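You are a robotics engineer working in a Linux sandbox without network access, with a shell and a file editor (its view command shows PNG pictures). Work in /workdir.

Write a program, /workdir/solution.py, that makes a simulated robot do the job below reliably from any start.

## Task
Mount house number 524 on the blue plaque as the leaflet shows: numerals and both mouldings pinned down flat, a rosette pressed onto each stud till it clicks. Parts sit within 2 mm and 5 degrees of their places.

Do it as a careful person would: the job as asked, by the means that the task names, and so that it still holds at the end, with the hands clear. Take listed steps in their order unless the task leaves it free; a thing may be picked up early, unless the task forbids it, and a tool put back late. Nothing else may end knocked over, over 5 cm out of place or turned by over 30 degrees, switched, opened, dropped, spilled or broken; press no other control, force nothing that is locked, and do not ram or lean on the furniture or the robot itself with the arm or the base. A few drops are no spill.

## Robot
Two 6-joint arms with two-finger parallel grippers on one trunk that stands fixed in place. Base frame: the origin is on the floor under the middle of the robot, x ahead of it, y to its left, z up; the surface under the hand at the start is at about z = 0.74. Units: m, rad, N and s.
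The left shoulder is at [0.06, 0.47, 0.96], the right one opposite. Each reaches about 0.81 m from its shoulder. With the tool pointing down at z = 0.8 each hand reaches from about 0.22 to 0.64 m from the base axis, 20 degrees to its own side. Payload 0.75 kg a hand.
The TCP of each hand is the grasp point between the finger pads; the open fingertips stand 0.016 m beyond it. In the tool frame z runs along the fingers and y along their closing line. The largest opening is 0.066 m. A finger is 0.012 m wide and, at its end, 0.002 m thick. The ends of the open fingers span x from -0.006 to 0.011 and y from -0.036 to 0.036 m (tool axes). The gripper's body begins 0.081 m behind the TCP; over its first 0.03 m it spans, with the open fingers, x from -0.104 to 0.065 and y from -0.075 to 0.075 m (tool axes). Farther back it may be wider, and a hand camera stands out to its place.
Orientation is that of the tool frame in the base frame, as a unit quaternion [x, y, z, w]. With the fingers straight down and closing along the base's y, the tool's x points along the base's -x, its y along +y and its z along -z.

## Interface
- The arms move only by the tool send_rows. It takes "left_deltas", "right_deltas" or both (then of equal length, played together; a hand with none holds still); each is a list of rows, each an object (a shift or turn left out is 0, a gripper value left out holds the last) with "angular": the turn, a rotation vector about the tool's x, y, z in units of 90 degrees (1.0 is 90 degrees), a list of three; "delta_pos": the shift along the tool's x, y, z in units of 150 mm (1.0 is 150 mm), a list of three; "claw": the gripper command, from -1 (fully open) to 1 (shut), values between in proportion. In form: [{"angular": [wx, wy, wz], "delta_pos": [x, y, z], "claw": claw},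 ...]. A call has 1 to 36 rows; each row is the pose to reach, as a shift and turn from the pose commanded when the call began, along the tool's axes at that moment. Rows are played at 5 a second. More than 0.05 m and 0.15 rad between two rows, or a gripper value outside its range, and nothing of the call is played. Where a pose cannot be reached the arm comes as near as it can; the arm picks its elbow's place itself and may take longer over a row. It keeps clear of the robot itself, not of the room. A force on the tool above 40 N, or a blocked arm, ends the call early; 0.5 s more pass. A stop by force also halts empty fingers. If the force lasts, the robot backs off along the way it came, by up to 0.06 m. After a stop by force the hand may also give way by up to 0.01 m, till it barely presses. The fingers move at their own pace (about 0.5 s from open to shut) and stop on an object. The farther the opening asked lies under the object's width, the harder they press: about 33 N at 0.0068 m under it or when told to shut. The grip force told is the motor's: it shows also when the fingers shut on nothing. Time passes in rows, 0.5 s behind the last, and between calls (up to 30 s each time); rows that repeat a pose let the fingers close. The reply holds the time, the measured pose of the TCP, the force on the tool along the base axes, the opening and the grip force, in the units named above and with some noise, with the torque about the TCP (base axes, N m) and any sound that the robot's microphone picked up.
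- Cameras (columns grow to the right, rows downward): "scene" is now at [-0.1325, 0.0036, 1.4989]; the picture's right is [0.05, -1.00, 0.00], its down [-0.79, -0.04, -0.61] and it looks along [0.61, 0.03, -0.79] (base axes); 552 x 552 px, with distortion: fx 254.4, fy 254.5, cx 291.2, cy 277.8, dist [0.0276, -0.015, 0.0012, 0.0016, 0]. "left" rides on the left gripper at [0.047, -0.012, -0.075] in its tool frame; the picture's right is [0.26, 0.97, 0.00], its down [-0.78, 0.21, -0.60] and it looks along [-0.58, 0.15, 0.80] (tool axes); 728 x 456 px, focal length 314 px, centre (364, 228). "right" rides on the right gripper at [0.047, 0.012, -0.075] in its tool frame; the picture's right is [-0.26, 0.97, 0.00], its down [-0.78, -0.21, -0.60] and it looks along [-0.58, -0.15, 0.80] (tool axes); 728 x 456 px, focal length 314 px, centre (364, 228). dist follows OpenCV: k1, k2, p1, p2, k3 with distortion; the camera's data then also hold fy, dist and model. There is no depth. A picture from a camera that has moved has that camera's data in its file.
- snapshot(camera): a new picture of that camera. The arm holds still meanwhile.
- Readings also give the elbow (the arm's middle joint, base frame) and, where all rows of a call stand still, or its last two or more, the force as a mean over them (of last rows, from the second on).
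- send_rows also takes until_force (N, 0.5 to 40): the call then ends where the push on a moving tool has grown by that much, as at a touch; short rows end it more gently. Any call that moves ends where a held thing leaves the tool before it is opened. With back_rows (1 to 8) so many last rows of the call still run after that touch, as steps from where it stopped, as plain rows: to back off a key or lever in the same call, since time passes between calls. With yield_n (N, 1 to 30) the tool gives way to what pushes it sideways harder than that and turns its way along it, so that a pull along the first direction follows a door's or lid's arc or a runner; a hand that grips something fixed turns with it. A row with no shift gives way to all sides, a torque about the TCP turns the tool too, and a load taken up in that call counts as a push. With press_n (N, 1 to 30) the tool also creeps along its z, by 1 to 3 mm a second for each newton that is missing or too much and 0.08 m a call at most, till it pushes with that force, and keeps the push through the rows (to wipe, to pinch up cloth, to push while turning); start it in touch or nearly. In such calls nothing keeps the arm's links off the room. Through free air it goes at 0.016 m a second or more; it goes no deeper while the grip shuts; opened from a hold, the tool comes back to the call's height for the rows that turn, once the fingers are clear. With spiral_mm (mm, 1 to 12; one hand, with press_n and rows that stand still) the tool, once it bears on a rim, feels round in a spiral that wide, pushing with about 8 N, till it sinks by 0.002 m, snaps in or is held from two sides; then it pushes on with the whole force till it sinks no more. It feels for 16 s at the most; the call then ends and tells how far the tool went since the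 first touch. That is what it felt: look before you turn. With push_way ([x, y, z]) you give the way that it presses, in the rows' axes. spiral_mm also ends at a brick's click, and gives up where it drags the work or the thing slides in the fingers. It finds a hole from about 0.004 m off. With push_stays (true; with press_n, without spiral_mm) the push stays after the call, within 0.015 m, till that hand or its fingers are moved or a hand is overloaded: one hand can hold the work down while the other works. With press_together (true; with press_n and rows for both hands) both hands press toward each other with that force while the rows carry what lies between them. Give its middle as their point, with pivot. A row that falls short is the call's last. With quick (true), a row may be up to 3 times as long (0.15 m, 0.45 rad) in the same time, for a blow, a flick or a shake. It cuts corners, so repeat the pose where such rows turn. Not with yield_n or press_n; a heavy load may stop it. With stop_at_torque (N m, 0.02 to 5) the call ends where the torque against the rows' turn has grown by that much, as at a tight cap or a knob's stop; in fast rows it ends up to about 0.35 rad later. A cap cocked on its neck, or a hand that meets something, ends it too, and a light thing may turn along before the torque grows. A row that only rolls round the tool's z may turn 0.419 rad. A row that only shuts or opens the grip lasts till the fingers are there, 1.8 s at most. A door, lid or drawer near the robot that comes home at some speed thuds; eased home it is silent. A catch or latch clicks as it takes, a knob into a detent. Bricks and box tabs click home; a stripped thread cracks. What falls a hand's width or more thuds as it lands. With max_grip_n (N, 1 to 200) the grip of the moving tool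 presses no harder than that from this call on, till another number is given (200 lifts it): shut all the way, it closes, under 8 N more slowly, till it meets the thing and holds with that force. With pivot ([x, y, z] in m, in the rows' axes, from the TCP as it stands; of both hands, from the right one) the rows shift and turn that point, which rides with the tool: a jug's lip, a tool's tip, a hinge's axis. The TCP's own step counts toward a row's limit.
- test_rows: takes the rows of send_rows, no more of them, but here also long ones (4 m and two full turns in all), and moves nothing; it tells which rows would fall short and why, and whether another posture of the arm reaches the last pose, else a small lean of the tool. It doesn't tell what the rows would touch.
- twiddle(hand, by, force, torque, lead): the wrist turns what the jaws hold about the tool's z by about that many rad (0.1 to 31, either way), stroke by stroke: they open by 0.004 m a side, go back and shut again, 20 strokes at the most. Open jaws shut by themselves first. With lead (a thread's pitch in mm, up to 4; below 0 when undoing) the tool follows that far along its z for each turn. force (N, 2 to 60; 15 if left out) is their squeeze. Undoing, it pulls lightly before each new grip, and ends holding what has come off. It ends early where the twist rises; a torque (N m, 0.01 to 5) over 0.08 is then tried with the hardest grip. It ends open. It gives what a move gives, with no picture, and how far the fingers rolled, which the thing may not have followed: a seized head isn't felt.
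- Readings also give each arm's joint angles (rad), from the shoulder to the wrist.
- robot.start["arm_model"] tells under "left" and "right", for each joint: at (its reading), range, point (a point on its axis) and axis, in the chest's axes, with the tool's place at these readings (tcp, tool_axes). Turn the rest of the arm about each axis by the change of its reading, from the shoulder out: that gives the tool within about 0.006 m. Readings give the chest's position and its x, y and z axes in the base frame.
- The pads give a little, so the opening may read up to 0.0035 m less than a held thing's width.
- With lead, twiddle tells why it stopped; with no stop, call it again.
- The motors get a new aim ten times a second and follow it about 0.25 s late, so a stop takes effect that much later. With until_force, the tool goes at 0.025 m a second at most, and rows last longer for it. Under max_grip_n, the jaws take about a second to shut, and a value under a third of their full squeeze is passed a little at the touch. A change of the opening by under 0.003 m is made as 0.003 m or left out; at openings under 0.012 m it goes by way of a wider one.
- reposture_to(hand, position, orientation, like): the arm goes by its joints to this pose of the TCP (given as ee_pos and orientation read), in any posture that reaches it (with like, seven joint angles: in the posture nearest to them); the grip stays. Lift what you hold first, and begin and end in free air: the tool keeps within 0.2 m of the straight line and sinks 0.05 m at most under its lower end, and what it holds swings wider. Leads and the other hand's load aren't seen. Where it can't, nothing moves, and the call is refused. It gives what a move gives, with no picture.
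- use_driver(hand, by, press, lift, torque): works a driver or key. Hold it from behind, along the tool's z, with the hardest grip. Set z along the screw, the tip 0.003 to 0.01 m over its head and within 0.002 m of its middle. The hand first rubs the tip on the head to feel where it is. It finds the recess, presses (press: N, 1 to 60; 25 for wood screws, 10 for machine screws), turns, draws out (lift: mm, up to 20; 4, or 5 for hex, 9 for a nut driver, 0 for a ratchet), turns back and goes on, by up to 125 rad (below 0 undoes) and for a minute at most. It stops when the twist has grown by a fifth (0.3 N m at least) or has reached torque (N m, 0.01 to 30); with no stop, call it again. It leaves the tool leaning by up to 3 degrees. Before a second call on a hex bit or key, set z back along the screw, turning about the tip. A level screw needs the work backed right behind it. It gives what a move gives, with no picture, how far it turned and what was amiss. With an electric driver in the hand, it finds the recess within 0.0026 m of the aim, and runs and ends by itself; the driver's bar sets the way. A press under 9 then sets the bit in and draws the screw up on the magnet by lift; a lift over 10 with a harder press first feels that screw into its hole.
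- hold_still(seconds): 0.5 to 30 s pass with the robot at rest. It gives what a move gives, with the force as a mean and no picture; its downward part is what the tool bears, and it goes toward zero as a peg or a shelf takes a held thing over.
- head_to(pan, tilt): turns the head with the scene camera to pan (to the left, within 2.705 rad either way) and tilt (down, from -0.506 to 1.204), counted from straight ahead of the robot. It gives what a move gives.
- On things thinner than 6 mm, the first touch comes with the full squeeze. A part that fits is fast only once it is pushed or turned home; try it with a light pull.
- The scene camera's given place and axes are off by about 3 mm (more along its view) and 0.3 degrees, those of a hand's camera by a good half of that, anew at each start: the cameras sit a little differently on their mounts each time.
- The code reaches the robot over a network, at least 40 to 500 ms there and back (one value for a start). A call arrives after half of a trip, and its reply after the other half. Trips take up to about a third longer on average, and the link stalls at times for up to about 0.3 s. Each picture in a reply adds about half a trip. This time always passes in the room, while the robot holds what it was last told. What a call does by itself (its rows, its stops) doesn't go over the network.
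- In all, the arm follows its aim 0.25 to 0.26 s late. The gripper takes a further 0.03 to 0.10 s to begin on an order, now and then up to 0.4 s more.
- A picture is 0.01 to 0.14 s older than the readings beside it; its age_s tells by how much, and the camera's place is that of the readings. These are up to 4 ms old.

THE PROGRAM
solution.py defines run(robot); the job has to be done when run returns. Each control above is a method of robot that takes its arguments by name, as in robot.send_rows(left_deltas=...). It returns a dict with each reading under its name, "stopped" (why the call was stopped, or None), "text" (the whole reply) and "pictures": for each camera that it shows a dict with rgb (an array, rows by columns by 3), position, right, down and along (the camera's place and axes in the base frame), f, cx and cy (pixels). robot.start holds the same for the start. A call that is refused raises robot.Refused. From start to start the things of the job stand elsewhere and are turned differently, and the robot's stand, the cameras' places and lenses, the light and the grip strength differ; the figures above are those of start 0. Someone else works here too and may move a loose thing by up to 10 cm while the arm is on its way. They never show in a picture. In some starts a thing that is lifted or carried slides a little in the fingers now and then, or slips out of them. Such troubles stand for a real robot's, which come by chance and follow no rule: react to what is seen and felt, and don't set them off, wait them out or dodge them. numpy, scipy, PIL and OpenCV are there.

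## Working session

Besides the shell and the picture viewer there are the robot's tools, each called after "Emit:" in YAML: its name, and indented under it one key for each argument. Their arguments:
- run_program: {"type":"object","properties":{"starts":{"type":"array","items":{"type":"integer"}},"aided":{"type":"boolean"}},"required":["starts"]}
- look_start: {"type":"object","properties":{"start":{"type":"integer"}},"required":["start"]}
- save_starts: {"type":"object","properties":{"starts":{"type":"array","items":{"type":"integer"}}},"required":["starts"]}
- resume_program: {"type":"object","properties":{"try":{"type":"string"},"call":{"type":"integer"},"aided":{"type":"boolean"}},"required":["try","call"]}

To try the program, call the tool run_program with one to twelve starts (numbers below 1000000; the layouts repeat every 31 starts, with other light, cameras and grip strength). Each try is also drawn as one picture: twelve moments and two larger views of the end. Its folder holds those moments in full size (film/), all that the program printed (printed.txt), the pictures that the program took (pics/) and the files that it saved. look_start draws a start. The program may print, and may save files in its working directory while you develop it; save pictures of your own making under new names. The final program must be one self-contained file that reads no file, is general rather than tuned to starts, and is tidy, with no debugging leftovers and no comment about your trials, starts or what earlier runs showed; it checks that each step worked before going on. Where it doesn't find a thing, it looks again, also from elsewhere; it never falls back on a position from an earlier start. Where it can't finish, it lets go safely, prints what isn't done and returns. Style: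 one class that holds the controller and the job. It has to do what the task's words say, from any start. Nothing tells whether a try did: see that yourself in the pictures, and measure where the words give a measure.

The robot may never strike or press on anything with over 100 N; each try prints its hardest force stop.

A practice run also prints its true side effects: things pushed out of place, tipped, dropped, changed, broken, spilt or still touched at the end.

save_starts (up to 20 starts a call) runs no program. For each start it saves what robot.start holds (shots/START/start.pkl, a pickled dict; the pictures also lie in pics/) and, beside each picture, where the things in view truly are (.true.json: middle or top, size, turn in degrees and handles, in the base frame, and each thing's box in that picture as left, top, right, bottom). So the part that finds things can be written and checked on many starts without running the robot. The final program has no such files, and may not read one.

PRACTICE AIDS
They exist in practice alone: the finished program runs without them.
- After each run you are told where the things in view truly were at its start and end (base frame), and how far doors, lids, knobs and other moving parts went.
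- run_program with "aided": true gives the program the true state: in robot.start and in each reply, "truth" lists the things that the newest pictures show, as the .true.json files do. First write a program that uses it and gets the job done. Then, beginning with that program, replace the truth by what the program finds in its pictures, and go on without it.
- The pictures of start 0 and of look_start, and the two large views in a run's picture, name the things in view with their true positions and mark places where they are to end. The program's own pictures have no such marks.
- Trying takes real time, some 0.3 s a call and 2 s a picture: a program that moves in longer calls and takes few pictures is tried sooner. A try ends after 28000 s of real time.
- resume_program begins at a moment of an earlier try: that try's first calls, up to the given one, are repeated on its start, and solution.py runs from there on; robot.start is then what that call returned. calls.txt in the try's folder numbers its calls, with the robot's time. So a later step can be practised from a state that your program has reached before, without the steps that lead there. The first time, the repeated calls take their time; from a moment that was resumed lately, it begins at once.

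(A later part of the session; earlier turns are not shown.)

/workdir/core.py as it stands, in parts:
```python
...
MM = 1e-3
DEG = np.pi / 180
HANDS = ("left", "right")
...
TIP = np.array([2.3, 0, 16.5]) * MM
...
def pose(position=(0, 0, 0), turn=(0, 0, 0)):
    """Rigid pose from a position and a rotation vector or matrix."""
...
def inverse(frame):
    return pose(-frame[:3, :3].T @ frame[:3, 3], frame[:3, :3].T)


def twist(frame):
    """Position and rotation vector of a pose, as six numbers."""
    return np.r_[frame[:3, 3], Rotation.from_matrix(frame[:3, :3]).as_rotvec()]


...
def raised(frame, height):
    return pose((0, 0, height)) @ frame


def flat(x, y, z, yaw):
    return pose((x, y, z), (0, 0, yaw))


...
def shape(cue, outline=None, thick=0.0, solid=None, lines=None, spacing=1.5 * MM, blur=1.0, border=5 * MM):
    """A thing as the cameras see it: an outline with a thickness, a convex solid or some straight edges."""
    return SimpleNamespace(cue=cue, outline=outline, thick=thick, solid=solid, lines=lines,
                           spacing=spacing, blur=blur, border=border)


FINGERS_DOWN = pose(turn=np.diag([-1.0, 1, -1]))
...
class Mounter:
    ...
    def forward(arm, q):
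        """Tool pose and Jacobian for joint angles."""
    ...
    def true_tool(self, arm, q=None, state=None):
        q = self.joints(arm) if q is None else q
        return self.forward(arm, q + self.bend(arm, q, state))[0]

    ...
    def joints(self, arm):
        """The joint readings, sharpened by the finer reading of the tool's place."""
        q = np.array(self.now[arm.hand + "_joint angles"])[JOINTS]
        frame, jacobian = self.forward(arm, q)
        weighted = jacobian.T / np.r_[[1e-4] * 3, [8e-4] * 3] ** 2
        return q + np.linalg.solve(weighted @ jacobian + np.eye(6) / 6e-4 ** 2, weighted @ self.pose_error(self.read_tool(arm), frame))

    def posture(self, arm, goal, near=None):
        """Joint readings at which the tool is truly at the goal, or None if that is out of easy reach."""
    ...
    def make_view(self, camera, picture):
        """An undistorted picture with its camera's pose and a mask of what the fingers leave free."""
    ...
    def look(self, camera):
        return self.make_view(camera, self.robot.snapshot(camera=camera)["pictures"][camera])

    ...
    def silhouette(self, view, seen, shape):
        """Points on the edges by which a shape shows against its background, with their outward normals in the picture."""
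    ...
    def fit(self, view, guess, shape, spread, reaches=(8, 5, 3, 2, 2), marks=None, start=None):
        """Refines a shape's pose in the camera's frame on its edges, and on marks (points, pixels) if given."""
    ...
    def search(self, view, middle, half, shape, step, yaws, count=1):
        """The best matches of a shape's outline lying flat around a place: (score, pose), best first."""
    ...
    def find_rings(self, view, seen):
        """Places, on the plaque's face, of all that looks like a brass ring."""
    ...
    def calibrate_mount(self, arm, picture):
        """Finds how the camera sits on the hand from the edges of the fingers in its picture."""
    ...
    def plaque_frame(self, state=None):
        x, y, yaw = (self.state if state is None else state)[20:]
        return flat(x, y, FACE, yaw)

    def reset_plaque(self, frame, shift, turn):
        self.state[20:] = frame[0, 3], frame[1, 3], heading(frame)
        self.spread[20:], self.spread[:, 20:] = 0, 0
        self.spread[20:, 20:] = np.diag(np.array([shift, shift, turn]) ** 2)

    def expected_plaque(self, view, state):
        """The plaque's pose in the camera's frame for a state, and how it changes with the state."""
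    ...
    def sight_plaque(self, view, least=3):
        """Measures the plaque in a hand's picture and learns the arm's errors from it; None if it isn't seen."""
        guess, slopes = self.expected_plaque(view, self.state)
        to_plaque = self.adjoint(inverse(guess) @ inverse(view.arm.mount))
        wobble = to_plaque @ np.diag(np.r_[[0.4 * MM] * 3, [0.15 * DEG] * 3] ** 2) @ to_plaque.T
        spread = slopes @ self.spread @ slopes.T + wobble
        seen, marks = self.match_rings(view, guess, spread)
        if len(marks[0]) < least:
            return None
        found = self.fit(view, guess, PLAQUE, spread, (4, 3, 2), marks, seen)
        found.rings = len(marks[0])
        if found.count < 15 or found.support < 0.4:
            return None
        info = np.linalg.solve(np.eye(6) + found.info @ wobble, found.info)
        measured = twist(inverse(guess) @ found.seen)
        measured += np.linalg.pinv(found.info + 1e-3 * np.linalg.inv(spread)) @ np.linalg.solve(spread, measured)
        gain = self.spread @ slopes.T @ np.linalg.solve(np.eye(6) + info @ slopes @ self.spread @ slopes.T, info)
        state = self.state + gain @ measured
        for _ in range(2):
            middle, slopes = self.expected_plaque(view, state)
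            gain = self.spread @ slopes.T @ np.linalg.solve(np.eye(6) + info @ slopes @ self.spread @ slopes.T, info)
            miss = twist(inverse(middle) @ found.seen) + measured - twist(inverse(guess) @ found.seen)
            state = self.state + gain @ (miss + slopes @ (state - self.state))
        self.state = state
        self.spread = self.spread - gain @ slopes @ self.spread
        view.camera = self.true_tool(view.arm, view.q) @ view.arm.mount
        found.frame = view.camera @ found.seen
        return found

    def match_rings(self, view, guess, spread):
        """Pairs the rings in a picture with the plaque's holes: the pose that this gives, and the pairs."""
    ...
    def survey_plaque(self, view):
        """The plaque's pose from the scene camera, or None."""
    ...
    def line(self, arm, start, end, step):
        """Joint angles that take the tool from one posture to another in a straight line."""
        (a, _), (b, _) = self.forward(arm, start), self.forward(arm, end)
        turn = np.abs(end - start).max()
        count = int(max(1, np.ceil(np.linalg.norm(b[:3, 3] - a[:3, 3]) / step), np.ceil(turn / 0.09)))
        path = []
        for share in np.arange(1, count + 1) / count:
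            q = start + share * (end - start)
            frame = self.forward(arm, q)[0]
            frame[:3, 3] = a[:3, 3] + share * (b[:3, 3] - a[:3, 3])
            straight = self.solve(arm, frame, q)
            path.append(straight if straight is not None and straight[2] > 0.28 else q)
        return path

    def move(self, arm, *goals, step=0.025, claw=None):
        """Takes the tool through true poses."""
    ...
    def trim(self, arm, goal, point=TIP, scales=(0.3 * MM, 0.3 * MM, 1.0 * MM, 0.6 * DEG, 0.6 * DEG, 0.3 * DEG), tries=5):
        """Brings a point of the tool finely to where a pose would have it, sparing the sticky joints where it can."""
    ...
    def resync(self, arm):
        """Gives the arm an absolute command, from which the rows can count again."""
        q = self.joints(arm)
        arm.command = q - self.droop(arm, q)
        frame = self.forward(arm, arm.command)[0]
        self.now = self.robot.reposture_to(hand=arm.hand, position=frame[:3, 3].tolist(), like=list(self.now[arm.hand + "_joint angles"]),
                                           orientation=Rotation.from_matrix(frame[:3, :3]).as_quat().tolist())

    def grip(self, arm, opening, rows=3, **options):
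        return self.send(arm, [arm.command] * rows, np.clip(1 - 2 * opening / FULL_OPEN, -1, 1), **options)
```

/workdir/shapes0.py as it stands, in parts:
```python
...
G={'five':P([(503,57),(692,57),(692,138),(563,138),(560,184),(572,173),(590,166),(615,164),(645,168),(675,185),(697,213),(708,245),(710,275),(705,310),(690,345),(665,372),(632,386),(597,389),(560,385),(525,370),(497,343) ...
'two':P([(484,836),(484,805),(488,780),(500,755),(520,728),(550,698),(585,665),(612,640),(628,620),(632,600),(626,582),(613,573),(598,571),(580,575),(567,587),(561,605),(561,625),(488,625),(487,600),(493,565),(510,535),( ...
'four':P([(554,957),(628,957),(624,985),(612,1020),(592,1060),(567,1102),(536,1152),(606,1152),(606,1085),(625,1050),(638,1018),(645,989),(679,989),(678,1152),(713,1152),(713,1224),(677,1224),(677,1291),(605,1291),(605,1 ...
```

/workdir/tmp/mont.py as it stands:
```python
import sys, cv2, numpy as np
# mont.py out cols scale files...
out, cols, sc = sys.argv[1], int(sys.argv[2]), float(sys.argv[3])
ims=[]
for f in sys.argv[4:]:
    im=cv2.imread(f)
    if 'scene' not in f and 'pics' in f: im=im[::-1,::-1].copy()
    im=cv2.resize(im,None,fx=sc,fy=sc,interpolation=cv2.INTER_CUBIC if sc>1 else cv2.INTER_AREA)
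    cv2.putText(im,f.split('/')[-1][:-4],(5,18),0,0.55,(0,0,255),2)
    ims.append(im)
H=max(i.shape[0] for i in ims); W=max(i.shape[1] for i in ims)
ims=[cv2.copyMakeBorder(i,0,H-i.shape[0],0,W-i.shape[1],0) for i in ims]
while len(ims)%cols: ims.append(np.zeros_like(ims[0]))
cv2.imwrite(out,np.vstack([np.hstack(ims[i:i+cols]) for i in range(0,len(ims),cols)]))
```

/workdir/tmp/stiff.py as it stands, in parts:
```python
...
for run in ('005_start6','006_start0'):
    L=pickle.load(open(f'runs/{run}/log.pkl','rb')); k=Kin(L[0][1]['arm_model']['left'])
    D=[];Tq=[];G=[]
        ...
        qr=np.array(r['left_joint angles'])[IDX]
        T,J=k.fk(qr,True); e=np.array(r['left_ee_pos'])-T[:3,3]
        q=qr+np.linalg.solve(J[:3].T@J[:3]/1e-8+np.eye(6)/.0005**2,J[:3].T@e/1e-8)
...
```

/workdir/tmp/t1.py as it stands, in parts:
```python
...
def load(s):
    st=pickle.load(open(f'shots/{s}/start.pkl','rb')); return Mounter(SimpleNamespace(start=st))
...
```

```bash
cd /workdir && cat > dev.py <<'E'

# ---- development harness (not part of the final program)
import pickle, traceback
np.set_printoptions(suppress=True, linewidth=200)
class Proxy:
    def __init__(s, robot):
        s.r = robot; s.start = robot.start; s.Refused = robot.Refused; s.log = [('start', {}, s.strip(robot.start), None)]; s.m = None; s.truth = robot.start.get('truth')
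    def strip(s, r):
        r = dict(r)
        if r.get('pictures'): r['pictures'] = {c: {k: v for k, v in p.items() if k != 'rgb'} for c, p in r['pictures'].items()}
        return r
    def __getattr__(s, name):
        def call(**kw):
            r = getattr(s.r, name)(**kw)
            if r.get('truth'): s.truth = r['truth']
            s.log.append((name, kw, s.strip(r), s.m and {h: a.command.copy() for h, a in s.m.arms.items()}))
            return r
        return call
    def save(s): pickle.dump(s.log, open('log.pkl', 'wb'))
def mm(T): return np.r_[twist(T)[:3] / MM, twist(T)[3:] / DEG].round(2)
def extra(r): return [l for l in r['text'].split('\n') if l and not l.startswith(('t:', 'left_', 'right_', 'chest', 'head pan', 'left joints allow', 'right joints allow'))]
def say(m, arm, tag=''):
    r = m.now; h = arm.hand
    print(len(m.robot.log) - 1, tag, h[0], r['t'], (m.true_tool(arm)[:3, 3] / MM).round(1), 'dq', ((m.joints(arm) - arm.command) / MM).round(1), 'F', r[h + '_contact_force'], 'gap', r[h + '_finger_gap'], r[h + '_grasp_force'], r['stopped'] or '', extra(r) or '')
def true_things(m, name): return [t for t in m.robot.truth or [] if t['name'] == name]
def run(robot):
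    p = Proxy(robot); m = Ex(p); p.m = m
    try: m.go()
    except Exception: traceback.print_exc(file=__import__('sys').stdout)
    p.save(); pickle.dump(getattr(m, 'kept', None), open('kept.pkl', 'wb'))
E
cat > build.sh <<'E'
#!/bin/bash
# build.sh files... : core + dev + experiment
cd /workdir; cat core.py shapes0.py dev.py "$@" > solution.py; python3 -c "import ast;ast.parse(open('solution.py').read())"
E
chmod +x build.sh
python3 - <<'E'
s=open('core.py').read()
s=s.replace("""        turn = np.abs(end - start).max()
        count = int(max(1, np.ceil(np.linalg.norm(b[:3, 3] - a[:3, 3]) / step), np.ceil(turn / 0.09)))
""","""        turn = max(np.linalg.norm(self.forward(arm, q)[1][3:] @ (end - start)) for q in (start, (start + end) / 2, end))
        count = int(max(1, np.ceil(np.linalg.norm(b[:3, 3] - a[:3, 3]) / step), np.ceil(turn / 0.09)))
""")
open('core.py','w').write(s)
E
cat > expA.py <<'E'
NUM = {k: shape(whiteness, v, 10 * MM) for k, v in G.items()}
def down(x, y, z, yaw=0.0, tilt=0.0): return flat(x, y, z, yaw) @ pose(turn=(0, -tilt, 0)) @ FINGERS_DOWN
class Ex(Mounter):
    def keep(m, tag, v, **kw):
        m.kept.append(dict(tag=tag, call=len(m.robot.log) - 1, hand=v.arm.hand, q=v.q, camera=v.camera, mount=v.arm.mount, gap=v.gap, **kw))
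    def go(m):
        m.kept = []
        L, R = m.arms['left'], m.arms['right']
        for a in (L, R): print(m.calibrate_mount(a, m.now['pictures'][a.hand]))
        f = m.survey_plaque(m.make_view('scene', m.now['pictures']['scene'])); m.reset_plaque(f, .006, .03); print(mm(f))
        for a in (L, R): m.resync(a); say(m, a, 'resync')
        for g in [down(.42, .1, .9), down(.47, .13, .85, -1.0), down(.47, .13, .82, .8), down(.46, .1, .81, -.2, .3)]:
            m.move(L, g); say(m, L, 'move'); print('  err', mm(inverse(g) @ m.true_tool(L)))
            m.trace = []; ok = m.trim(L, g); print(ok, (np.array(m.trace) / np.r_[[MM] * 3, [DEG] * 3]).round(2), (L.play / MM).round(1))
            v = m.look('left'); e = m.expected_plaque(v, m.state)[0]; r = m.sight_plaque(v)
            print('  sight', r and (r.rings, round(r.support, 2), r.count, mm(inverse(e) @ r.seen), mm(m.plaque_frame())))
            m.keep('plaque', v)
        m.move(L, down(.46, .36, .95)); v = m.look('left'); m.keep('over', v)
        found = {}
        for k, sh in NUM.items():
            c = m.search(v, (.55, .35, .765), (.2, .25), sh, 2 * MM, np.arange(0, 360, 6) * DEG, 3)
            print(k, [(round(s, 2), mm(T)[[0, 1, 5]]) for s, T in c]); found[k] = c[0][1]
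        for k in ('five', 'four', 'two'):
            T = found[k]
            for psi, h, tilt in ((90, .06, 0), (0, .04, 0), (180, .04, 0), (-90, .04, 0), (90, .025, 0)):
                g = T @ down(0, 0, h, psi * DEG, tilt)
                if m.posture(L, g) is None: print('no', k, psi); continue
                m.move(L, raised(g, .02), g); v = m.look('left')
                gs = inverse(v.camera) @ T
                r = m.fit(v, gs, NUM[k], [.005, .005, .005, .02, .02, .08], (14, 10, 8, 5, 3, 2, 2)); T = v.camera @ r.seen
                print(k, psi, round(r.support, 2), r.count, mm(T)); m.keep(k, v, seen=r.seen)
        g = T @ down(0, .012, -.008, 90 * DEG) @ pose(-TIP)
        m.move(L, raised(g, .012)); m.trim(L, raised(g, .012)); m.move(L, g, step=.005); m.trace = []; m.trim(L, g); print((np.array(m.trace) / np.r_[[MM] * 3, [DEG] * 3]).round(2))
        v = m.look('left'); r = m.fit(v, inverse(v.camera) @ T, NUM['two'], [.002, .002, .002, .02, .02, .03]); print('pre', r.support, mm(L.mount @ r.seen)); m.keep('two', v, seen=r.seen)
        m.grip(L, 0.0, 5); say(m, L, 'grip')
        v = m.look('left'); r = m.fit(v, r.seen, NUM['two'], [.002, .002, .002, .02, .02, .03]); print('held', r.support, mm(L.mount @ r.seen)); m.keep('two', v, seen=r.seen)
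        for dz in (.005, .012, .05):
            m.move(L, raised(g, dz), step=.005); say(m, L, 'lift')
        v = m.look('left'); r = m.fit(v, r.seen, NUM['two'], [.002, .002, .002, .02, .02, .03]); print('held', r.support, mm(L.mount @ r.seen)); m.keep('two', v, seen=r.seen)
        m.move(L, down(.36, .1, .95, -90 * DEG), down(.36, .02, .95, -90 * DEG, 50 * DEG)); say(m, L)
        m.move(R, down(.36, -.2, .9, 80 * DEG, 40 * DEG), down(.36, -.08, .88, 90 * DEG, 80 * DEG)); say(m, R)
        v = m.look('right'); m.keep('under', v)
        v = m.look('left'); m.keep('two', v, seen=r.seen)
        print(m.robot.truth)
E
./build.sh expA.py; python3 - <<'E'
import sys; sys.path.insert(0,'tmp')
from t1 import *
m=load(0); L,R=m.arms['left'],m.arms['right']
def down(x, y, z, yaw=0.0, tilt=0.0): return flat(x, y, z, yaw) @ pose(turn=(0, -tilt, 0)) @ FINGERS_DOWN
print(L.limits)
for a,g in [(L,down(.42, .1, .9)),(L,down(.46, .36, .95)),(L,down(.36, .1, .95, -90 * DEG)),(L,down(.36, .02, .95, -90 * DEG, 50 * DEG)),(R,down(.36, -.2, .9, 80 * DEG, 40 * DEG)),(R,down(.36, -.08, .88, 90 * DEG, 80 * DEG))]: print(m.posture(a,g))
E
```

```text
[[-3.05433  3.05433]
 [-1.81514  1.22173]
 [ 0.03491  3.10669]
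 [-3.05433  3.05433]
 [-1.8326   2.19911]
 [-3.05433  3.05433]]
[0.79908414 0.62689072 1.17339999 0.00057014 1.34171312 0.79826778]
[0.26848967 0.2361861  1.63213219 0.00021893 1.27390218 0.2677353 ]
[ 0.88961373  0.44041179  1.31884144 -0.0004997   1.38283937 -0.68177374]
[ 0.78046289  0.34902244  1.71889644  1.05481326  0.67558059 -1.51917122]
[ 0.47695332  0.09815068  2.20107846  1.02097127  0.64200598 -1.70634715]
[ 0.5722523   0.57870081  2.06683712  2.00698735  1.15117135 -2.68866301]
```

Emit:
run_program:
  starts: [0]
  aided: true

```text
start 0: the program ran to its end; ended at 177 s after 81 calls; force stops 0; side effects: hn two is still touched; picture: runs/007_start0/film.png
truly, at the start (base frame, m): blue house plaque middle [0.549, 0.036, 0.752], turned 90.0 degrees; numeral five middle [0.551, 0.316, 0.755], turned -99.0 degrees; numeral two middle [0.448, 0.369, 0.755], turned -99.0 degrees; numeral four middle [0.575, 0.47, 0.755], turned -99.0 degrees; gold moulding middle [0.567, -0.276, 0.755], turned 9.0 degrees; gold moulding middle [0.575, -0.331, 0.755], turned 9.0 degrees; gold rosette middle [0.5, -0.418, 0.75], turned 99.0 degrees; gold rosette middle [0.558, -0.409, 0.75], turned 99.0 degrees; gold rosette middle [0.615, -0.4, 0.75], turned 99.0 degrees; gold rosette middle [0.673, -0.392, 0.75], turned 99.0 degrees; trim tray middle [0.578, -0.345, 0.747], turned -81.0 degrees; orange t-shirt middle [0.497, -0.59, 0.775], its own corners (two of the hem, then the upper outer ends) [[0.416, -0.585, 0.742], [0.492, -0.567, 0.741], [0.513, -0.688, 0.741], [0.436, -0.517, 0.743]], the middle of its top edge [0.589, -0.643, 0.742], 17% lying open; numeral tray middle [0.509, 0.402, 0.747], turned -99.0 degrees
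truly, at the end (base frame, m): blue house plaque middle [0.549, 0.036, 0.752], turned 90.0 degrees; numeral five middle [0.55, 0.316, 0.755], turned -99.0 degrees; numeral two middle [0.365, 0.018, 0.931], turned 180.0 degrees; numeral four middle [0.575, 0.47, 0.755], turned -99.0 degrees; gold moulding middle [0.567, -0.276, 0.755], turned 9.0 degrees; gold moulding middle [0.575, -0.331, 0.755], turned 9.0 degrees; gold rosette middle [0.558, -0.409, 0.75], turned 99.0 degrees; gold rosette middle [0.615, -0.4, 0.75], turned 99.0 degrees; gold rosette middle [0.673, -0.392, 0.75], turned 99.0 degrees; trim tray middle [0.578, -0.345, 0.747], turned -81.0 degrees; house number leaflet middle [0.801, 0.067, 0.873], turned -83.0 degrees
154.5 [460.1 365.5 772.9] dq [-0.9 17.4  6.4  4.6 -0.5 -4.1] F [1.4, -0.4, -0.4] gap 0.0448 32.9  
held 0.7426900584795322 [  16.91   -0.28    7.69  127.68 -126.74    1.14]
73 lift l 156.0 [459.2 366.9 777.1] dq [ 0.2 14.1 12.3 -6.5 -3.4  7.7] F [-5.5, 1.6, -1.9] gap 0.0448 33.2  
74 lift l 157.6 [461.1 365.4 785.8] dq [-1.2 12.6  7.2  4.7 -2.7 -8.2] F [5.6, -1.2, -1.3] gap 0.0448 32.9  
75 lift l 160.4 [460.9 365.9 823.5] dq [ 0.7 13.   8.5 -4.  -3.6  5.6] F [2.7, -1.1, 0.1] gap 0.0448 32.5  
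held 0.7543859649122807 [  16.9    -0.3     7.74  127.57 -126.7     1.31]
77  l 167.7 [359.7  21.1 952.1] dq [-0.9 15.  17.2  3.3 -1.9 -2.7] F [-5.5, 4.5, -2.6] gap 0.0448 33.6  
79  r 177.2 [360.4 -80.  877.4] dq [-0.4 24.6  4.  -3.7 -4.4 -1.3] F [1.2, 0.4, -6.6] gap 0.0661 0.0  
[{'name': 'blue house plaque', 'centre': [0.549, 0.036, 0.752], 'size': [0.38, 0.154, 0.024], 'yaw': 90.0, 'tilt': 0, 'foot_top_z': [0.74, 0.764]}, {'name': 'numeral five', 'centre': [0.55, 0.316, 0.755], 'size': [0.047, 0.068, 0.02], 'yaw': -99.0, 'tilt': 0, 'foot_top_z': [0.745, 0.765]}, {'name': 'numeral two', 'centre': [0.365, 0.018, 0.931], 'size': [0.047, 0.068, 0.02], 'yaw': 180.0, 'tilt': 50, 'foot_top_z': [0.898, 0.963]}, {'name': 'numeral four', 'centre': [0.575, 0.47, 0.755], 'size': [0.047, 0.068, 0.02], 'yaw': -99.0, 'tilt': 0, 'foot_top_z': [0.745, 0.765]}, {'name': 'gold moulding', 'centre': [0.567, -0.276, 0.755], 'size': [0.23, 0.012, 0.02], 'yaw': 9.0, 'tilt': 0, 'foot_top_z': [0.745, 0.765]}, {'name': 'gold moulding', 'centre': [0.575, -0.331, 0.755], 'size': [0.23, 0.012, 0.02], 'yaw': 9.0, 'tilt': 0, 'foot_top_z': [0.745, 0.765]}, {'name': 'gold rosette', 'centre': [0.5, -0.418, 0.75], 'size': [0.02, 0.02, 0.012], 'yaw': 99.0, 'tilt': 0, 'foot_top_z': [0.744, 0.756]}, {'name': 'gold rosette', 'centre': [0.558, -0.409, 0.75], 'size': [0.02, 0.02, 0.012], 'yaw': 99.0, 'tilt': 0, 'foot_top_z': [0.744, 0.756]}, {'name': 'gold rosette', 'centre': [0.615, -0.4, 0.75], 'size': [0.02, 0.02, 0.012], 'yaw': 99.0, 'tilt': 0, 'foot_top_z': [0.744, 0.756]}, {'name': 'gold rosette', 'centre': [0.673, -0.392, 0.75], 'size': [0.02, 0.02, 0.012], 'yaw': 99.0, 'tilt': 0, 'foot_top_z': [0.744, 0.756]}, {'name': 'trim tray', 'centre': [0.578, -0.345, 0.747], 'size': [0.23, 0.28, 0.015], 'yaw':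 -81.0, 'tilt': 0, 'foot_top_z': [0.74, 0.754]}, {'name': 'house number leaflet', 'centre': [0.801, 0.067, 0.873], 'size': [0.42, 0.193, 0.265], 'yaw': -83.0, 'tilt': 0, 'foot_top_z': [0.74, 1.005]}]
```

```bash
cd /workdir && head -n -1 runs/007_start0/printed.txt | cut -c1-220; ls runs/007_start0/pics/*.png | tr '\n' ' '
```

```text
0.9868421052631579
0.9868421052631579
[559.26  33.73 758.    -0.    -0.    90.31]
1 resync l 0.9 [ 344.4   74.9 1003.6] dq [ 0.  20.3  8.8  0.   0.8  0. ] F [4.4, -5.3, 2.1] gap 0.0661 0.0  
2 resync r 1.7 [ 439.2 -338.8 1053.9] dq [ 0.1 16.5  8.9 -0.2 -0.4  0. ] F [6.1, 2.5, 2.0] gap 0.0661 0.1  
3 move l 4.1 [422.7  98.9 903.1] dq [-2.8 26.2 -9.6  1.5  9.6  0.8] F [5.8, -6.6, 0.9] gap 0.0661 0.1  
  err [-2.74 -1.12 -3.06  0.23 -0.11 -0.23]
True [[-2.77  1.19 -3.06  0.23  0.11 -0.23]
 [ 0.07  0.06 -0.5  -0.14 -0.36 -0.28]] [[ 2.3 15.  11.   2.   4.   3. ]
 [ 2.  15.  10.   2.   4.   3. ]]
  sight (6, np.float64(0.96), 134, array([10.96, -7.14,  2.27, -0.32,  1.64,  5.64]), array([555.81,  35.64, 758.  ,   0.  ,   0.  ,  91.42]))
6 move l 9.0 [472.3 129.1 850.8] dq [-1.6 25.5  0.1  0.4 -0.7 -1. ] F [-1.2, 1.2, -0.2] gap 0.0661 0.1  
  err [-1.96  1.42 -0.82 -0.09 -0.35 -0.04]
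True [[-2.33  0.95 -0.8   0.24  0.26 -0.04]
 [-0.8   0.01 -1.06 -0.16 -0.02  0.07]
 [ 0.21 -1.07 -1.38 -0.38 -0.31  0.05]
 [-0.03 -0.16 -0.31 -0.12 -0.18  0.04]] [[ 2.3 15.  12.5  4.6  2.6  3. ]
 [ 2.  15.  10.   2.   6.3  3. ]]
  sight (8, np.float64(0.83), 209, array([-1.56, -1.57,  0.56,  0.17,  0.12,  0.02]), array([556.89,  36.35, 758.  ,   0.  ,   0.  ,  90.14]))
11 move l 18.8 [468.9 131.1 817.6] dq [-0.1 23.3 15.8 -0.5 -4.3  2.6] F [-1.9, 1.6, -3.6] gap 0.0661 0.1  
  err [-0.02  1.52  2.43 -0.21 -0.01 -0.14]
True [[ 1.12 -1.11  2.43 -0.16 -0.15 -0.14]
 [-0.11 -0.17 -0.28 -0.03 -0.01 -0.16]] [[ 2.3 15.  12.5  5.   2.7  3. ]
 [ 2.  15.  10.5  2.   6.3  5.2]]
  sight None
14 move l 24.1 [460.3 100.8 809.9] dq [-1.9 22.7  9.6  2.6  1.1 -1.1] F [0.4, 1.2, -2.6] gap 0.0661 0.0  
  err [-0.08  0.79  0.08  0.    0.12 -0.14]
False [[-0.22 -0.75  0.06  0.02 -0.12 -0.14]
 [-1.08  1.06 -1.25  0.27  0.11 -0.06]
 [-0.15  0.09 -1.11  0.01 -0.11 -0.12]
 [-0.14  0.07 -1.31 -0.01 -0.12 -0.13]
 [ 0.04 -0.4   0.02 -0.13 -0.25 -0.27]
 [-0.57  1.45  0.28  0.42  0.04 -0.06]] [[ 2.4 14.7 12.5  5.6  3.2  3. ]
 [ 2.  15.  10.5  2.   3.5 10.5]]
  sight None
five [(np.float64(0.82), array([548., 316., -96.])), (np.float64(0.55), array([ 454.,  450., -102.])), (np.float64(0.52), array([444., 368.,  78.]))]
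two [(np.float64(0.8), array([444., 368., -96.])), (np.float64(0.54), array([ 456.,  452., -102.])), (np.float64(0.52), array([548., 316.,  84.]))]
four [(np.float64(0.88), array([570., 470., -96.])), (np.float64(0.55), array([ 422.,  366., -120.])), (np.float64(0.48), array([686., 246.,  84.]))]
five 90 0.85 196 [546.43 315.13 765.98   0.01  -0.32 -98.21]
five 0 0.94 214 [547.19 315.47 765.83   0.28   0.28 -98.18]
five 180 0.85 200 [546.56 314.19 765.84  -0.33   0.41 -98.06]
five -90 0.83 194 [547.51 314.4  765.9    0.11  -0.27 -98.68]
five 90 0.87 192 [546.16 315.54 765.56   0.04  -0.42 -98.36]
four 90 0.99 210 [571.5  468.81 765.17   0.56  -0.2  -98.25]
four 0 0.58 124 [571.99 466.28 760.51  -0.46   0.19 -98.42]
four 180 0.88 175 [571.3  467.97 765.38   0.09  -0.35 -98.37]
no four -90
four 90 0.96 202 [571.23 469.29 765.1    0.48  -0.27 -98.12]
two 90 0.72 154 [445.68 367.8  762.68   0.58  -0.7  -98.39]
two 0 0.75 161 [444.66 368.21 765.58  -0.4   -0.72 -98.51]
two 180 0.77 164 [443.91 367.11 765.65   0.33  -0.49 -98.64]
two -90 0.78 166 [444.56 367.51 764.68  -1.24   0.55 -98.19]
two 90 0.57 122 [445.88 367.83 763.38  -0.43  -0.58 -98.49]
[[ 0.46  0.33 -0.45 -0.02 -0.21  0.11]
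 [ 0.2   0.35 -0.56  0.01 -0.18  0.09]
 [ 0.18 -0.58 -0.76 -0.29 -0.18 -0.03]
 [ 0.03 -0.52 -0.91 -0.28 -0.14  0.22]
 [ 0.3   0.36 -0.98 -0.07 -0.2  -0.1 ]
 [ 0.01  0.39 -1.02 -0.07 -0.11 -0.05]]
pre 0.7040816326530612 [  16.5     0.44    7.72 -127.54  126.82   -0.95]
71 grip l 154.5 [460.1 365.5 772.9] dq [-0.9 17.4  6.4  4.6 -0.5 -4.1] F [1.4, -0.4, -0.4] gap 0.0448 32.9  
held 0.7426900584795322 [  16.91   -0.28    7.69  127.68 -126.74    1.14]
73 lift l 156.0 [459.2 366.9 777.1] dq [ 0.2 14.1 12.3 -6.5 -3.4  7.7] F [-5.5, 1.6, -1.9] gap 0.0448 33.2  
74 lift l 157.6 [461.1 365.4 785.8] dq [-1.2 12.6  7.2  4.7 -2.7 -8.2] F [5.6, -1.2, -1.3] gap 0.0448 32.9  
75 lift l 160.4 [460.9 365.9 823.5] dq [ 0.7 13.   8.5 -4.  -3.6  5.6] F [2.7, -1.1, 0.1] gap 0.0448 32.5  
held 0.7543859649122807 [  16.9    -0.3     7.74  127.57 -126.7     1.31]
77  l 167.7 [359.7  21.1 952.1] dq [-0.9 15.  17.2  3.3 -1.9 -2.7] F [-5.5, 4.5, -2.6] gap 0.0448 33.6  
79  r 177.2 [360.4 -80.  877.4] dq [-0.4 24.6  4.  -3.7 -4.4 -1.3] F [1.2, 0.4, -6.6] gap 0.0661 0.0  
runs/007_start0/pics/000_left.png runs/007_start0/pics/000_right.png runs/007_start0/pics/000_scene.png runs/007_start0/pics/006_left.png runs/007_start0/pics/012_left.png runs/007_start0/pics/016_left.png runs/007_start0/pics/025_left.png runs/007_start0/pics/028_left.png runs/007_start0/pics/030_left.png runs/007_start0/pics/033_left.png runs/007_start0/pics/037_left.png runs/007_start0/pics/041_left.png runs/007_start0/pics/045_left.png runs/007_start0/pics/047_left.png runs/007_start0/pics/050_left.png runs/007_start0/pics/054_left.png runs/007_start0/pics/057_left.png runs/007_start0/pics/059_left.png runs/007_start0/pics/062_left.png runs/007_start0/pics/066_left.png runs/007_start0/pics/070_left.png runs/007_start0/pics/074_left.png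 runs/007_start0/pics/089_left.png runs/007_start0/pics/091_left.png runs/007_start0/pics/096_left.png runs/007_start0/pics/101_right.png runs/007_start0/pics/102_left.png 
```

```bash
cd /workdir/runs/007_start0/pics && python3 ../../../tmp/mont.py ../../../tmp/m.png 2 1 016_left.png 025_left.png 096_left.png 101_right.png
```

```text
(no output)
```

View /workdir/tmp/m.png

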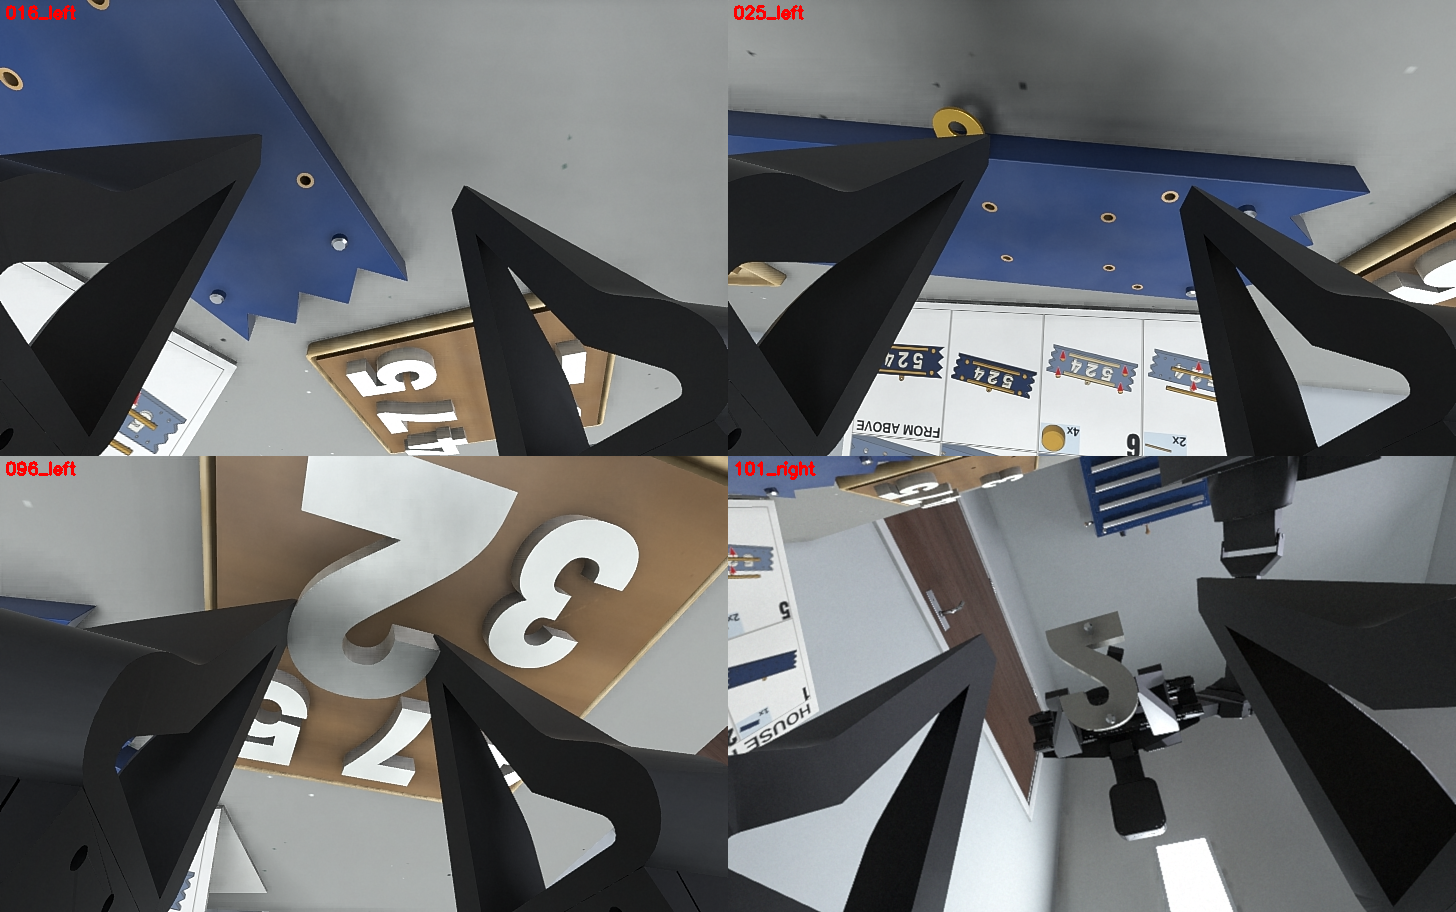

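```bash
cd /workdir && cat > tmp/rp.py <<'E'
"""offline access to a run: log, pictures, views"""
import sys, glob, pickle, json, time, os
sys.path.insert(0,'/workdir')
from core import *
np.set_printoptions(suppress=True,linewidth=200)
def mm(T): return np.r_[twist(T)[:3] / MM, twist(T)[3:] / DEG].round(2)
class Run:
    def __init__(s,n):
        s.dir=glob.glob(f'/workdir/runs/{n:03d}_*')[0]; s.log=pickle.load(open(s.dir+'/log.pkl','rb'))
        try: s.kept=pickle.load(open(s.dir+'/kept.pkl','rb'))
        except Exception: s.kept=None
        s.files={}
        fs=sorted(glob.glob(s.dir+'/pics/*.png')); per={c:[f for f in fs if f.endswith(c+'.png')] for c in('left','right','scene')}
        for i,e in enumerate(s.log):
            for c in (e[2].get('pictures') or {}):
                s.files[i,c]=per[c].pop(0)
    def reply(s,i):
        r=dict(s.log[i][2])
        if r.get('pictures'): r['pictures']={c:dict(p,rgb=cv2.imread(s.files[i,c])[:,:,::-1].copy()) for c,p in r['pictures'].items()}
        return r
    def mounter(s,cls=Mounter):
        m=cls(SimpleNamespace(start=s.reply(0)))
        for h in HANDS: m.calibrate_mount(m.arms[h],m.now['pictures'][h])
        return m
    def view(s,m,i):
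        j=i
        while 'left_ee_pos' not in s.log[j][2]: j-=1
        m.now=s.log[j][2]; (c,p),=s.reply(i)['pictures'].items()
        return m.make_view(c,p)
    def snaps(s): return [i for i,e in enumerate(s.log) if e[0]=='snapshot']
def canvas(view,k=1): return cv2.resize(view.rgb.astype('u1'),None,fx=k,fy=k,interpolation=cv2.INTER_CUBIC)
def draw(m,view,seen,sh,im=None,col=(255,0,0),k=1):
    if im is None: im=canvas(view,k)
    P,u,n=m.silhouette(view,seen,sh)
    for a,b in zip(u,n):
        if np.abs(a).max()<2000:
            a=(a+.5)*k-.5; cv2.line(im,tuple((a*16).astype(int)),tuple(((a+b*3)*16).astype(int)),col,1,shift=4)
    return im
def dots(im,u,col=(0,255,0),k=1,r=2):
    for a in u:
        if np.abs(a).max()<2000: cv2.circle(im,tuple((((a+.5)*k-.5)*16).astype(int)),r*16,col,1,shift=4)
    return im
def save(ims,cols=2,f='/workdir/tmp/m.png',rot=False):
    ims=[np.ascontiguousarray(np.clip(i,0,255).astype('u1')[::-1,::-1] if rot else np.clip(i,0,255).astype('u1')) for i in ims]
    H=max(i.shape[0] for i in ims); W=max(i.shape[1] for i in ims)
    ims=[cv2.copyMakeBorder(i,0,H-i.shape[0],0,W-i.shape[1],0) for i in ims]
    while len(ims)%cols: ims.append(np.zeros_like(ims[0]))
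    cv2.imwrite(f,np.vstack([np.hstack(ims[i:i+cols]) for i in range(0,len(ims),cols)])[:,:,::-1])
E
cat > tmp/a1.py <<'E'
from rp import *
r=Run(7); m=r.mounter()
f = m.survey_plaque(m.make_view('scene', m.now['pictures']['scene'])); m.reset_plaque(f, .006, .03)
ims=[]
for i in r.snaps()[:4]:
    v=r.view(m,i); g,sl=m.expected_plaque(v,m.state)
    rings=m.find_rings(v,g); print(i,(rings[:,:2]/MM).round(1).tolist())
    res=m.sight_plaque(v); print(res and (res.rings,res.support,res.count), (m.state[:10]/MM).round(0))
a=cv2.imread(r.dir+'/pics/101_right.png')[::-1,::-1,::-1]; b=cv2.imread(r.dir+'/pics/016_left.png')[::-1,::-1,::-1]
Z=lambda im,x,y,h:cv2.resize(im[y-h:y+h,x-h:x+h],(400,400),interpolation=cv2.INTER_CUBIC)
save([Z(a,375,170,25),Z(a,384,262,25),Z(b,339,243,25),Z(b,305,181,25)],4)
# joint stiffness
X=[];Y=[]
L=m.arms['left']
for n,kw,rep,cmd in r.log[3:]:
    if n=='send_rows':
        m.now=rep; q=m.joints(L); T,J=m.forward(L,q)
        X.append(q-cmd['left']); Y.append(J.T@np.r_[rep['left_contact_force'],rep['left_ft_torque']])
X=np.array(X);Y=np.array(Y)
for j in range(6):
    p=np.polyfit(X[:,j],Y[:,j],1); print(j,p.round(3),np.std(Y[:,j]-np.polyval(p,X[:,j])).round(3),np.std(Y[:,j]).round(3))
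E
cd tmp && python3 a1.py
```

```text
5 [[115.2, -47.8], [16.8, -35.1], [89.1, -25.9], [11.3, 21.1], [78.2, 29.3], [105.2, 53.9]]
(6, np.float64(0.9640287769784173), 134) [ 16.   9. -18. -17.  33. -59.  -2.   2.  -0.   0.]
10 [[-102.6, -53.4], [-68.5, -28.2], [2.0, -28.1], [-68.8, 27.8], [1.7, 27.7], [68.8, 27.9], [-103.1, 49.0], [98.2, 49.2]]
(8, np.float64(0.8326693227091634), 209) [ 10.   1.  -6. -21.  25. -87.  -6.   2.   0.  -0.]
13 [[99.6, 51.1]]
None [ 10.   1.  -6. -21.  25. -87.  -6.   2.   0.  -0.]
20 [[100.7, -51.1], [4.4, -26.0], [76.6, -26.0], [4.3, 29.7], [71.2, 30.0], [100.5, 51.3]]
None [ 10.   1.  -6. -21.  25. -87.  -6.   2.   0.  -0.]
0 [0.424 0.067] 0.252 0.257
1 [-0.112  0.594] 1.112 1.112
2 [0.801 0.446] 1.764 1.765
3 [-0.373 -0.003] 0.098 0.112
4 [0.202 0.075] 0.877 0.878
5 [-0.004 -0.003] 0.041 0.042
```

View /workdir/tmp/m.png

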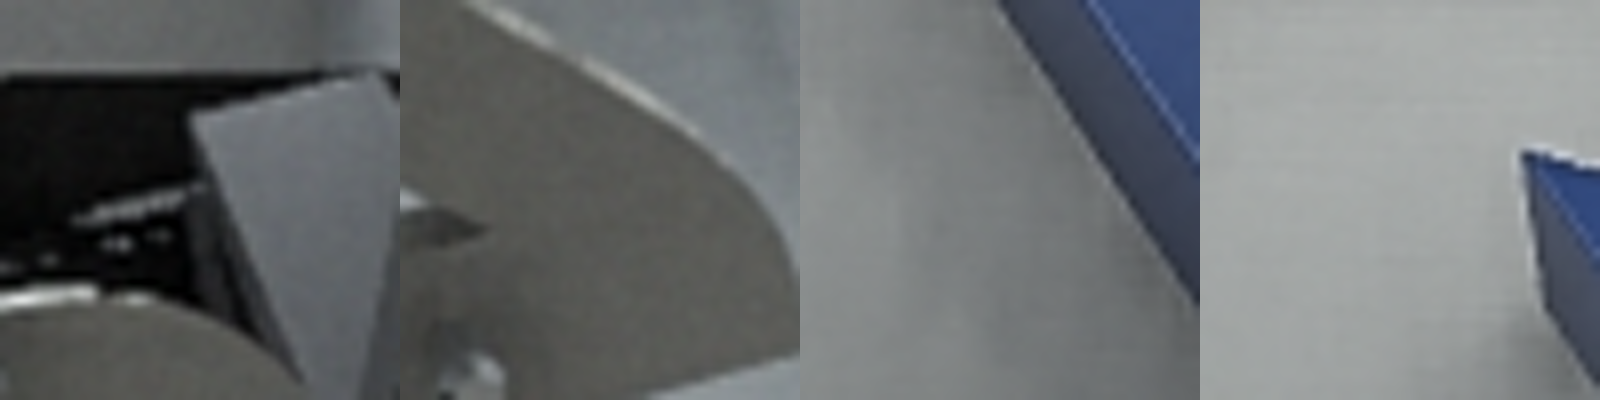

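```bash
cd /workdir && cat > tmp/a1.py <<'E'
from rp import *
r=Run(7); m=r.mounter()
f = m.survey_plaque(m.make_view('scene', m.now['pictures']['scene'])); m.reset_plaque(f, .006, .03)
ims=[]
for i in r.snaps()[:2]:
    v=r.view(m,i); res=m.sight_plaque(v)
v=r.view(m,r.snaps()[3]); g,sl=m.expected_plaque(v,m.state)
sp=sl@m.spread@sl.T+np.eye(6)*1e-7
seen,marks=m.match_rings(v,g,sp); print(len(marks[0]))
f=m.fit(v,g,PLAQUE,sp,(4,3,2),marks,seen); print(f.support,f.count)
im=draw(m,v,f.seen,PLAQUE,k=2)[180:580,:]
a=cv2.imread(r.dir+'/pics/101_right.png')[:,:,::-1]; b=cv2.imread(r.dir+'/pics/016_left.png')[:,:,::-1]
Z=lambda im,x,y,h:cv2.resize(im[y-h:y+h,x-h:x+h],(364,364),interpolation=cv2.INTER_CUBIC)
save([im,np.hstack([Z(a,372,170,22),Z(a,384,262,22),Z(b,339,243,22),Z(b,305,181,22)])],1)
E
cd tmp && python3 a1.py
```

```text
6
0.3851851851851852 52
```

View /workdir/tmp/m.png

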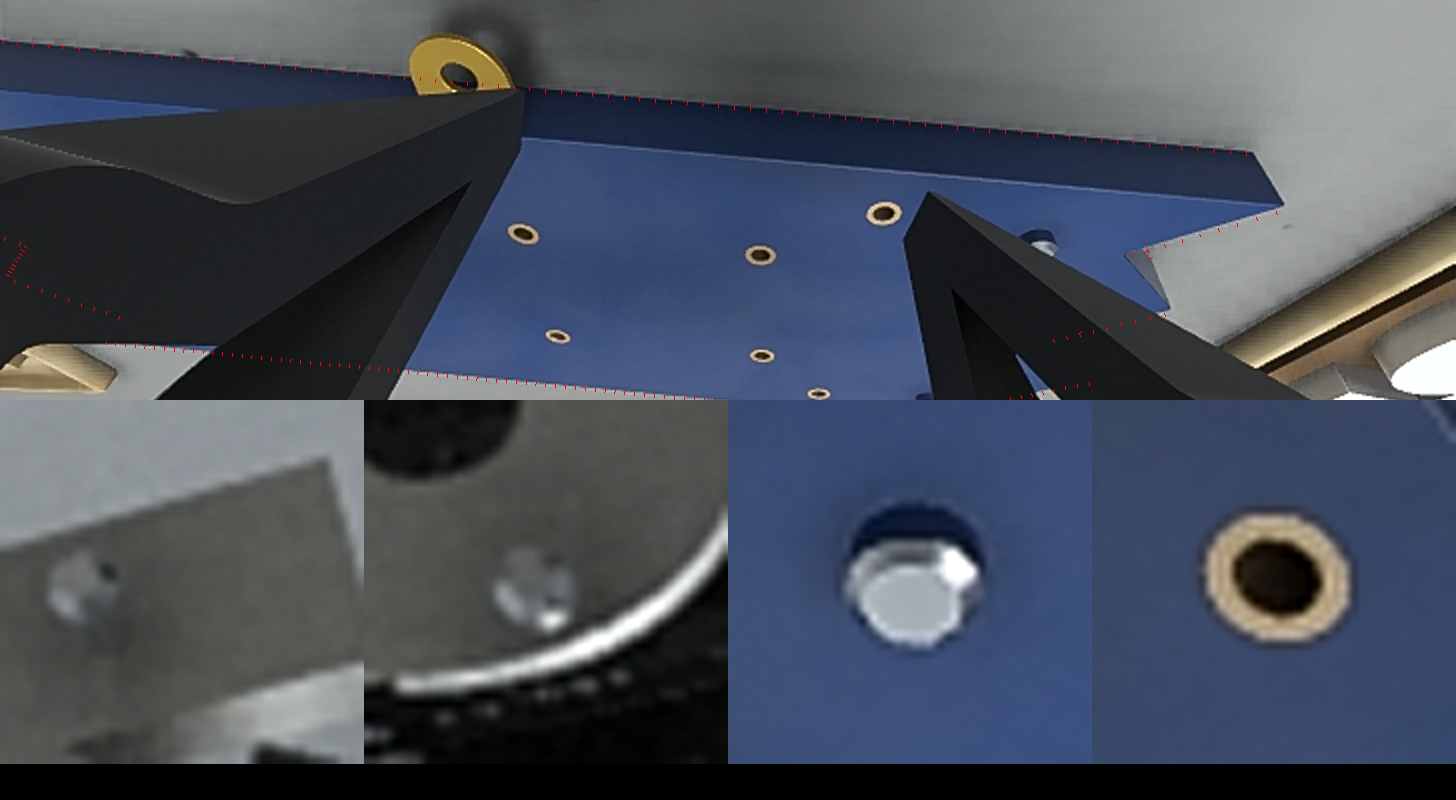

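```bash
cd /workdir && sed -i 's/if found.count < 15 or found.support < 0.4:/if found.rings < 5 and (found.count < 15 or found.support < 0.3):/' core.py && cat > common.py <<'E'
NUM = {k: shape(whiteness, v, 10 * MM) for k, v in G.items()}
def down(x, y, z, yaw=0.0, tilt=0.0): return flat(x, y, z, yaw) @ pose(turn=(0, -tilt, 0)) @ FINGERS_DOWN
class Base(Mounter):
    def keep(m, tag, v, **kw):
        m.kept.append(dict(tag=tag, call=len(m.robot.log) - 1, hand=v.arm.hand, q=v.q, camera=v.camera, mount=v.arm.mount, gap=v.gap, **kw))
    def begin(m):
        m.kept = []
        L, R = m.arms['left'], m.arms['right']
        for a in (L, R): m.calibrate_mount(a, m.now['pictures'][a.hand])
        f = m.survey_plaque(m.make_view('scene', m.now['pictures']['scene'])); m.reset_plaque(f, .006, .03); print(mm(f))
        for a in (L, R): m.resync(a)
        return L, R
    def see(m, a, tag='plaque'):
        v = m.look(a.hand); e = m.expected_plaque(v, m.state)[0]; r = m.sight_plaque(v)
        print('  sight', a.hand, r and (r.rings, round(r.support, 2), r.count, mm(inverse(e) @ r.seen), mm(m.plaque_frame())[[0, 1, 5]]))
        m.keep(tag, v, seen=r and r.seen); return v
    def tell(m, *names):
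        m.robot.snapshot(camera='scene')
        for n in names: print('  truth', [(t['name'], t['centre'], t.get('yaw'), t.get('tilt')) for t in true_things(m, n)])
E
cat > expB.py <<'E'
class Ex(Base):
    def go(m):
        L, R = m.begin()
        for g in [down(.42, .1, .9), down(.47, .13, .85, -1.0), down(.52, .13, .86, -1.57, -.1), down(.52, .12, .9, 2.2, -.4), down(.53, .13, .84, 2.4, -.5), down(.53, .18, .81, 2.4, -.4), down(.52, .2, .80, 1.57, -.1), down(.5, .2, .80, 0, 0), down(.5, .2, .82, -1.57, 0)]:
            if m.posture(L, g) is None: print('skip'); continue
            m.move(L, g); m.see(L)
        m.move(L, down(.42, .3, .9))
        for g in [down(.42, -.08, .92), down(.47, -.1, .86, 1.0), down(.52, -.07, .9, -2.2, -.4), down(.53, -.08, .84, -2.4, -.5), down(.53, -.12, .81, -2.4, -.4), down(.5, -.13, .81, 0, 0), down(.5, -.14, .82, 1.57, 0)]:
            if m.posture(R, g) is None: print('skip'); continue
            m.move(R, g); m.see(R)
        for g in [down(.5, -.33, .93), down(.56, -.3, .86, 1.57), down(.56, -.3, .80, .157), down(.56, -.28, .80, .157 + 3.14), down(.56, -.3, .80, 1.57), down(.56, -.3, .80, -1.57), down(.48, -.29, .79, .157), down(.6, -.3, .82, 3.0, -.5), down(.66, -.3, .80, 3.0, -.5),
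                  down(.5, -.418, .81), down(.5, -.418, .78), down(.5, -.418, .78, 1.57), down(.53, -.41, .78, 3.0, -.5), down(.56, -.41, .785, 0, .5)]:
            if m.posture(R, g) is None: print('skip'); continue
            m.move(R, raised(g, .02), g); m.keep('trim', m.look('right'))
        m.move(R, down(.45, -.4, .92))
        m.move(R, down(.35, -.3, .9, 2.8)); m.keep('board', m.look('right')); m.move(R, down(.3, -.2, .9, 2.8)); m.keep('board', m.look('right')); m.move(R, down(.4, -.45, .92))
        # drag by the near left stud
        P = m.plaque_frame(); local = down(.145, .048, .0015, -90 * DEG - 20 * DEG) @ pose(-TIP)
        g = P @ local
        m.move(L, raised(g, .06)); m.grip(L, .03); m.move(L, raised(g, .02)); m.see(L, 'stud'); g = m.plaque_frame() @ local
        m.move(L, raised(g, .008), step=.005); m.trim(L, raised(g, .008)); m.move(L, g, step=.003); m.trim(L, g); say(m, L); m.see(L, 'stud')
        m.grip(L, 0, 5); say(m, L); m.keep('stud', m.look('left'))
        P = m.plaque_frame()
        for k in range(1, 4):
            Q = pose((-.04 * k, 0, 0)) @ P
            m.move(L, Q @ local, step=.008); say(m, L); m.tell('blue house plaque')
        for k in range(1, 4):
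            Q2 = Q @ flat(0, 0, 0, -k * 10 * DEG)
            m.move(L, Q2 @ local, step=.008); say(m, L); m.tell('blue house plaque')
        m.keep('stud', m.look('left'))
        m.grip(L, .04); m.move(L, raised(m.true_tool(L), .1))
E
./build.sh common.py expB.py
```

```text
(no output)
```

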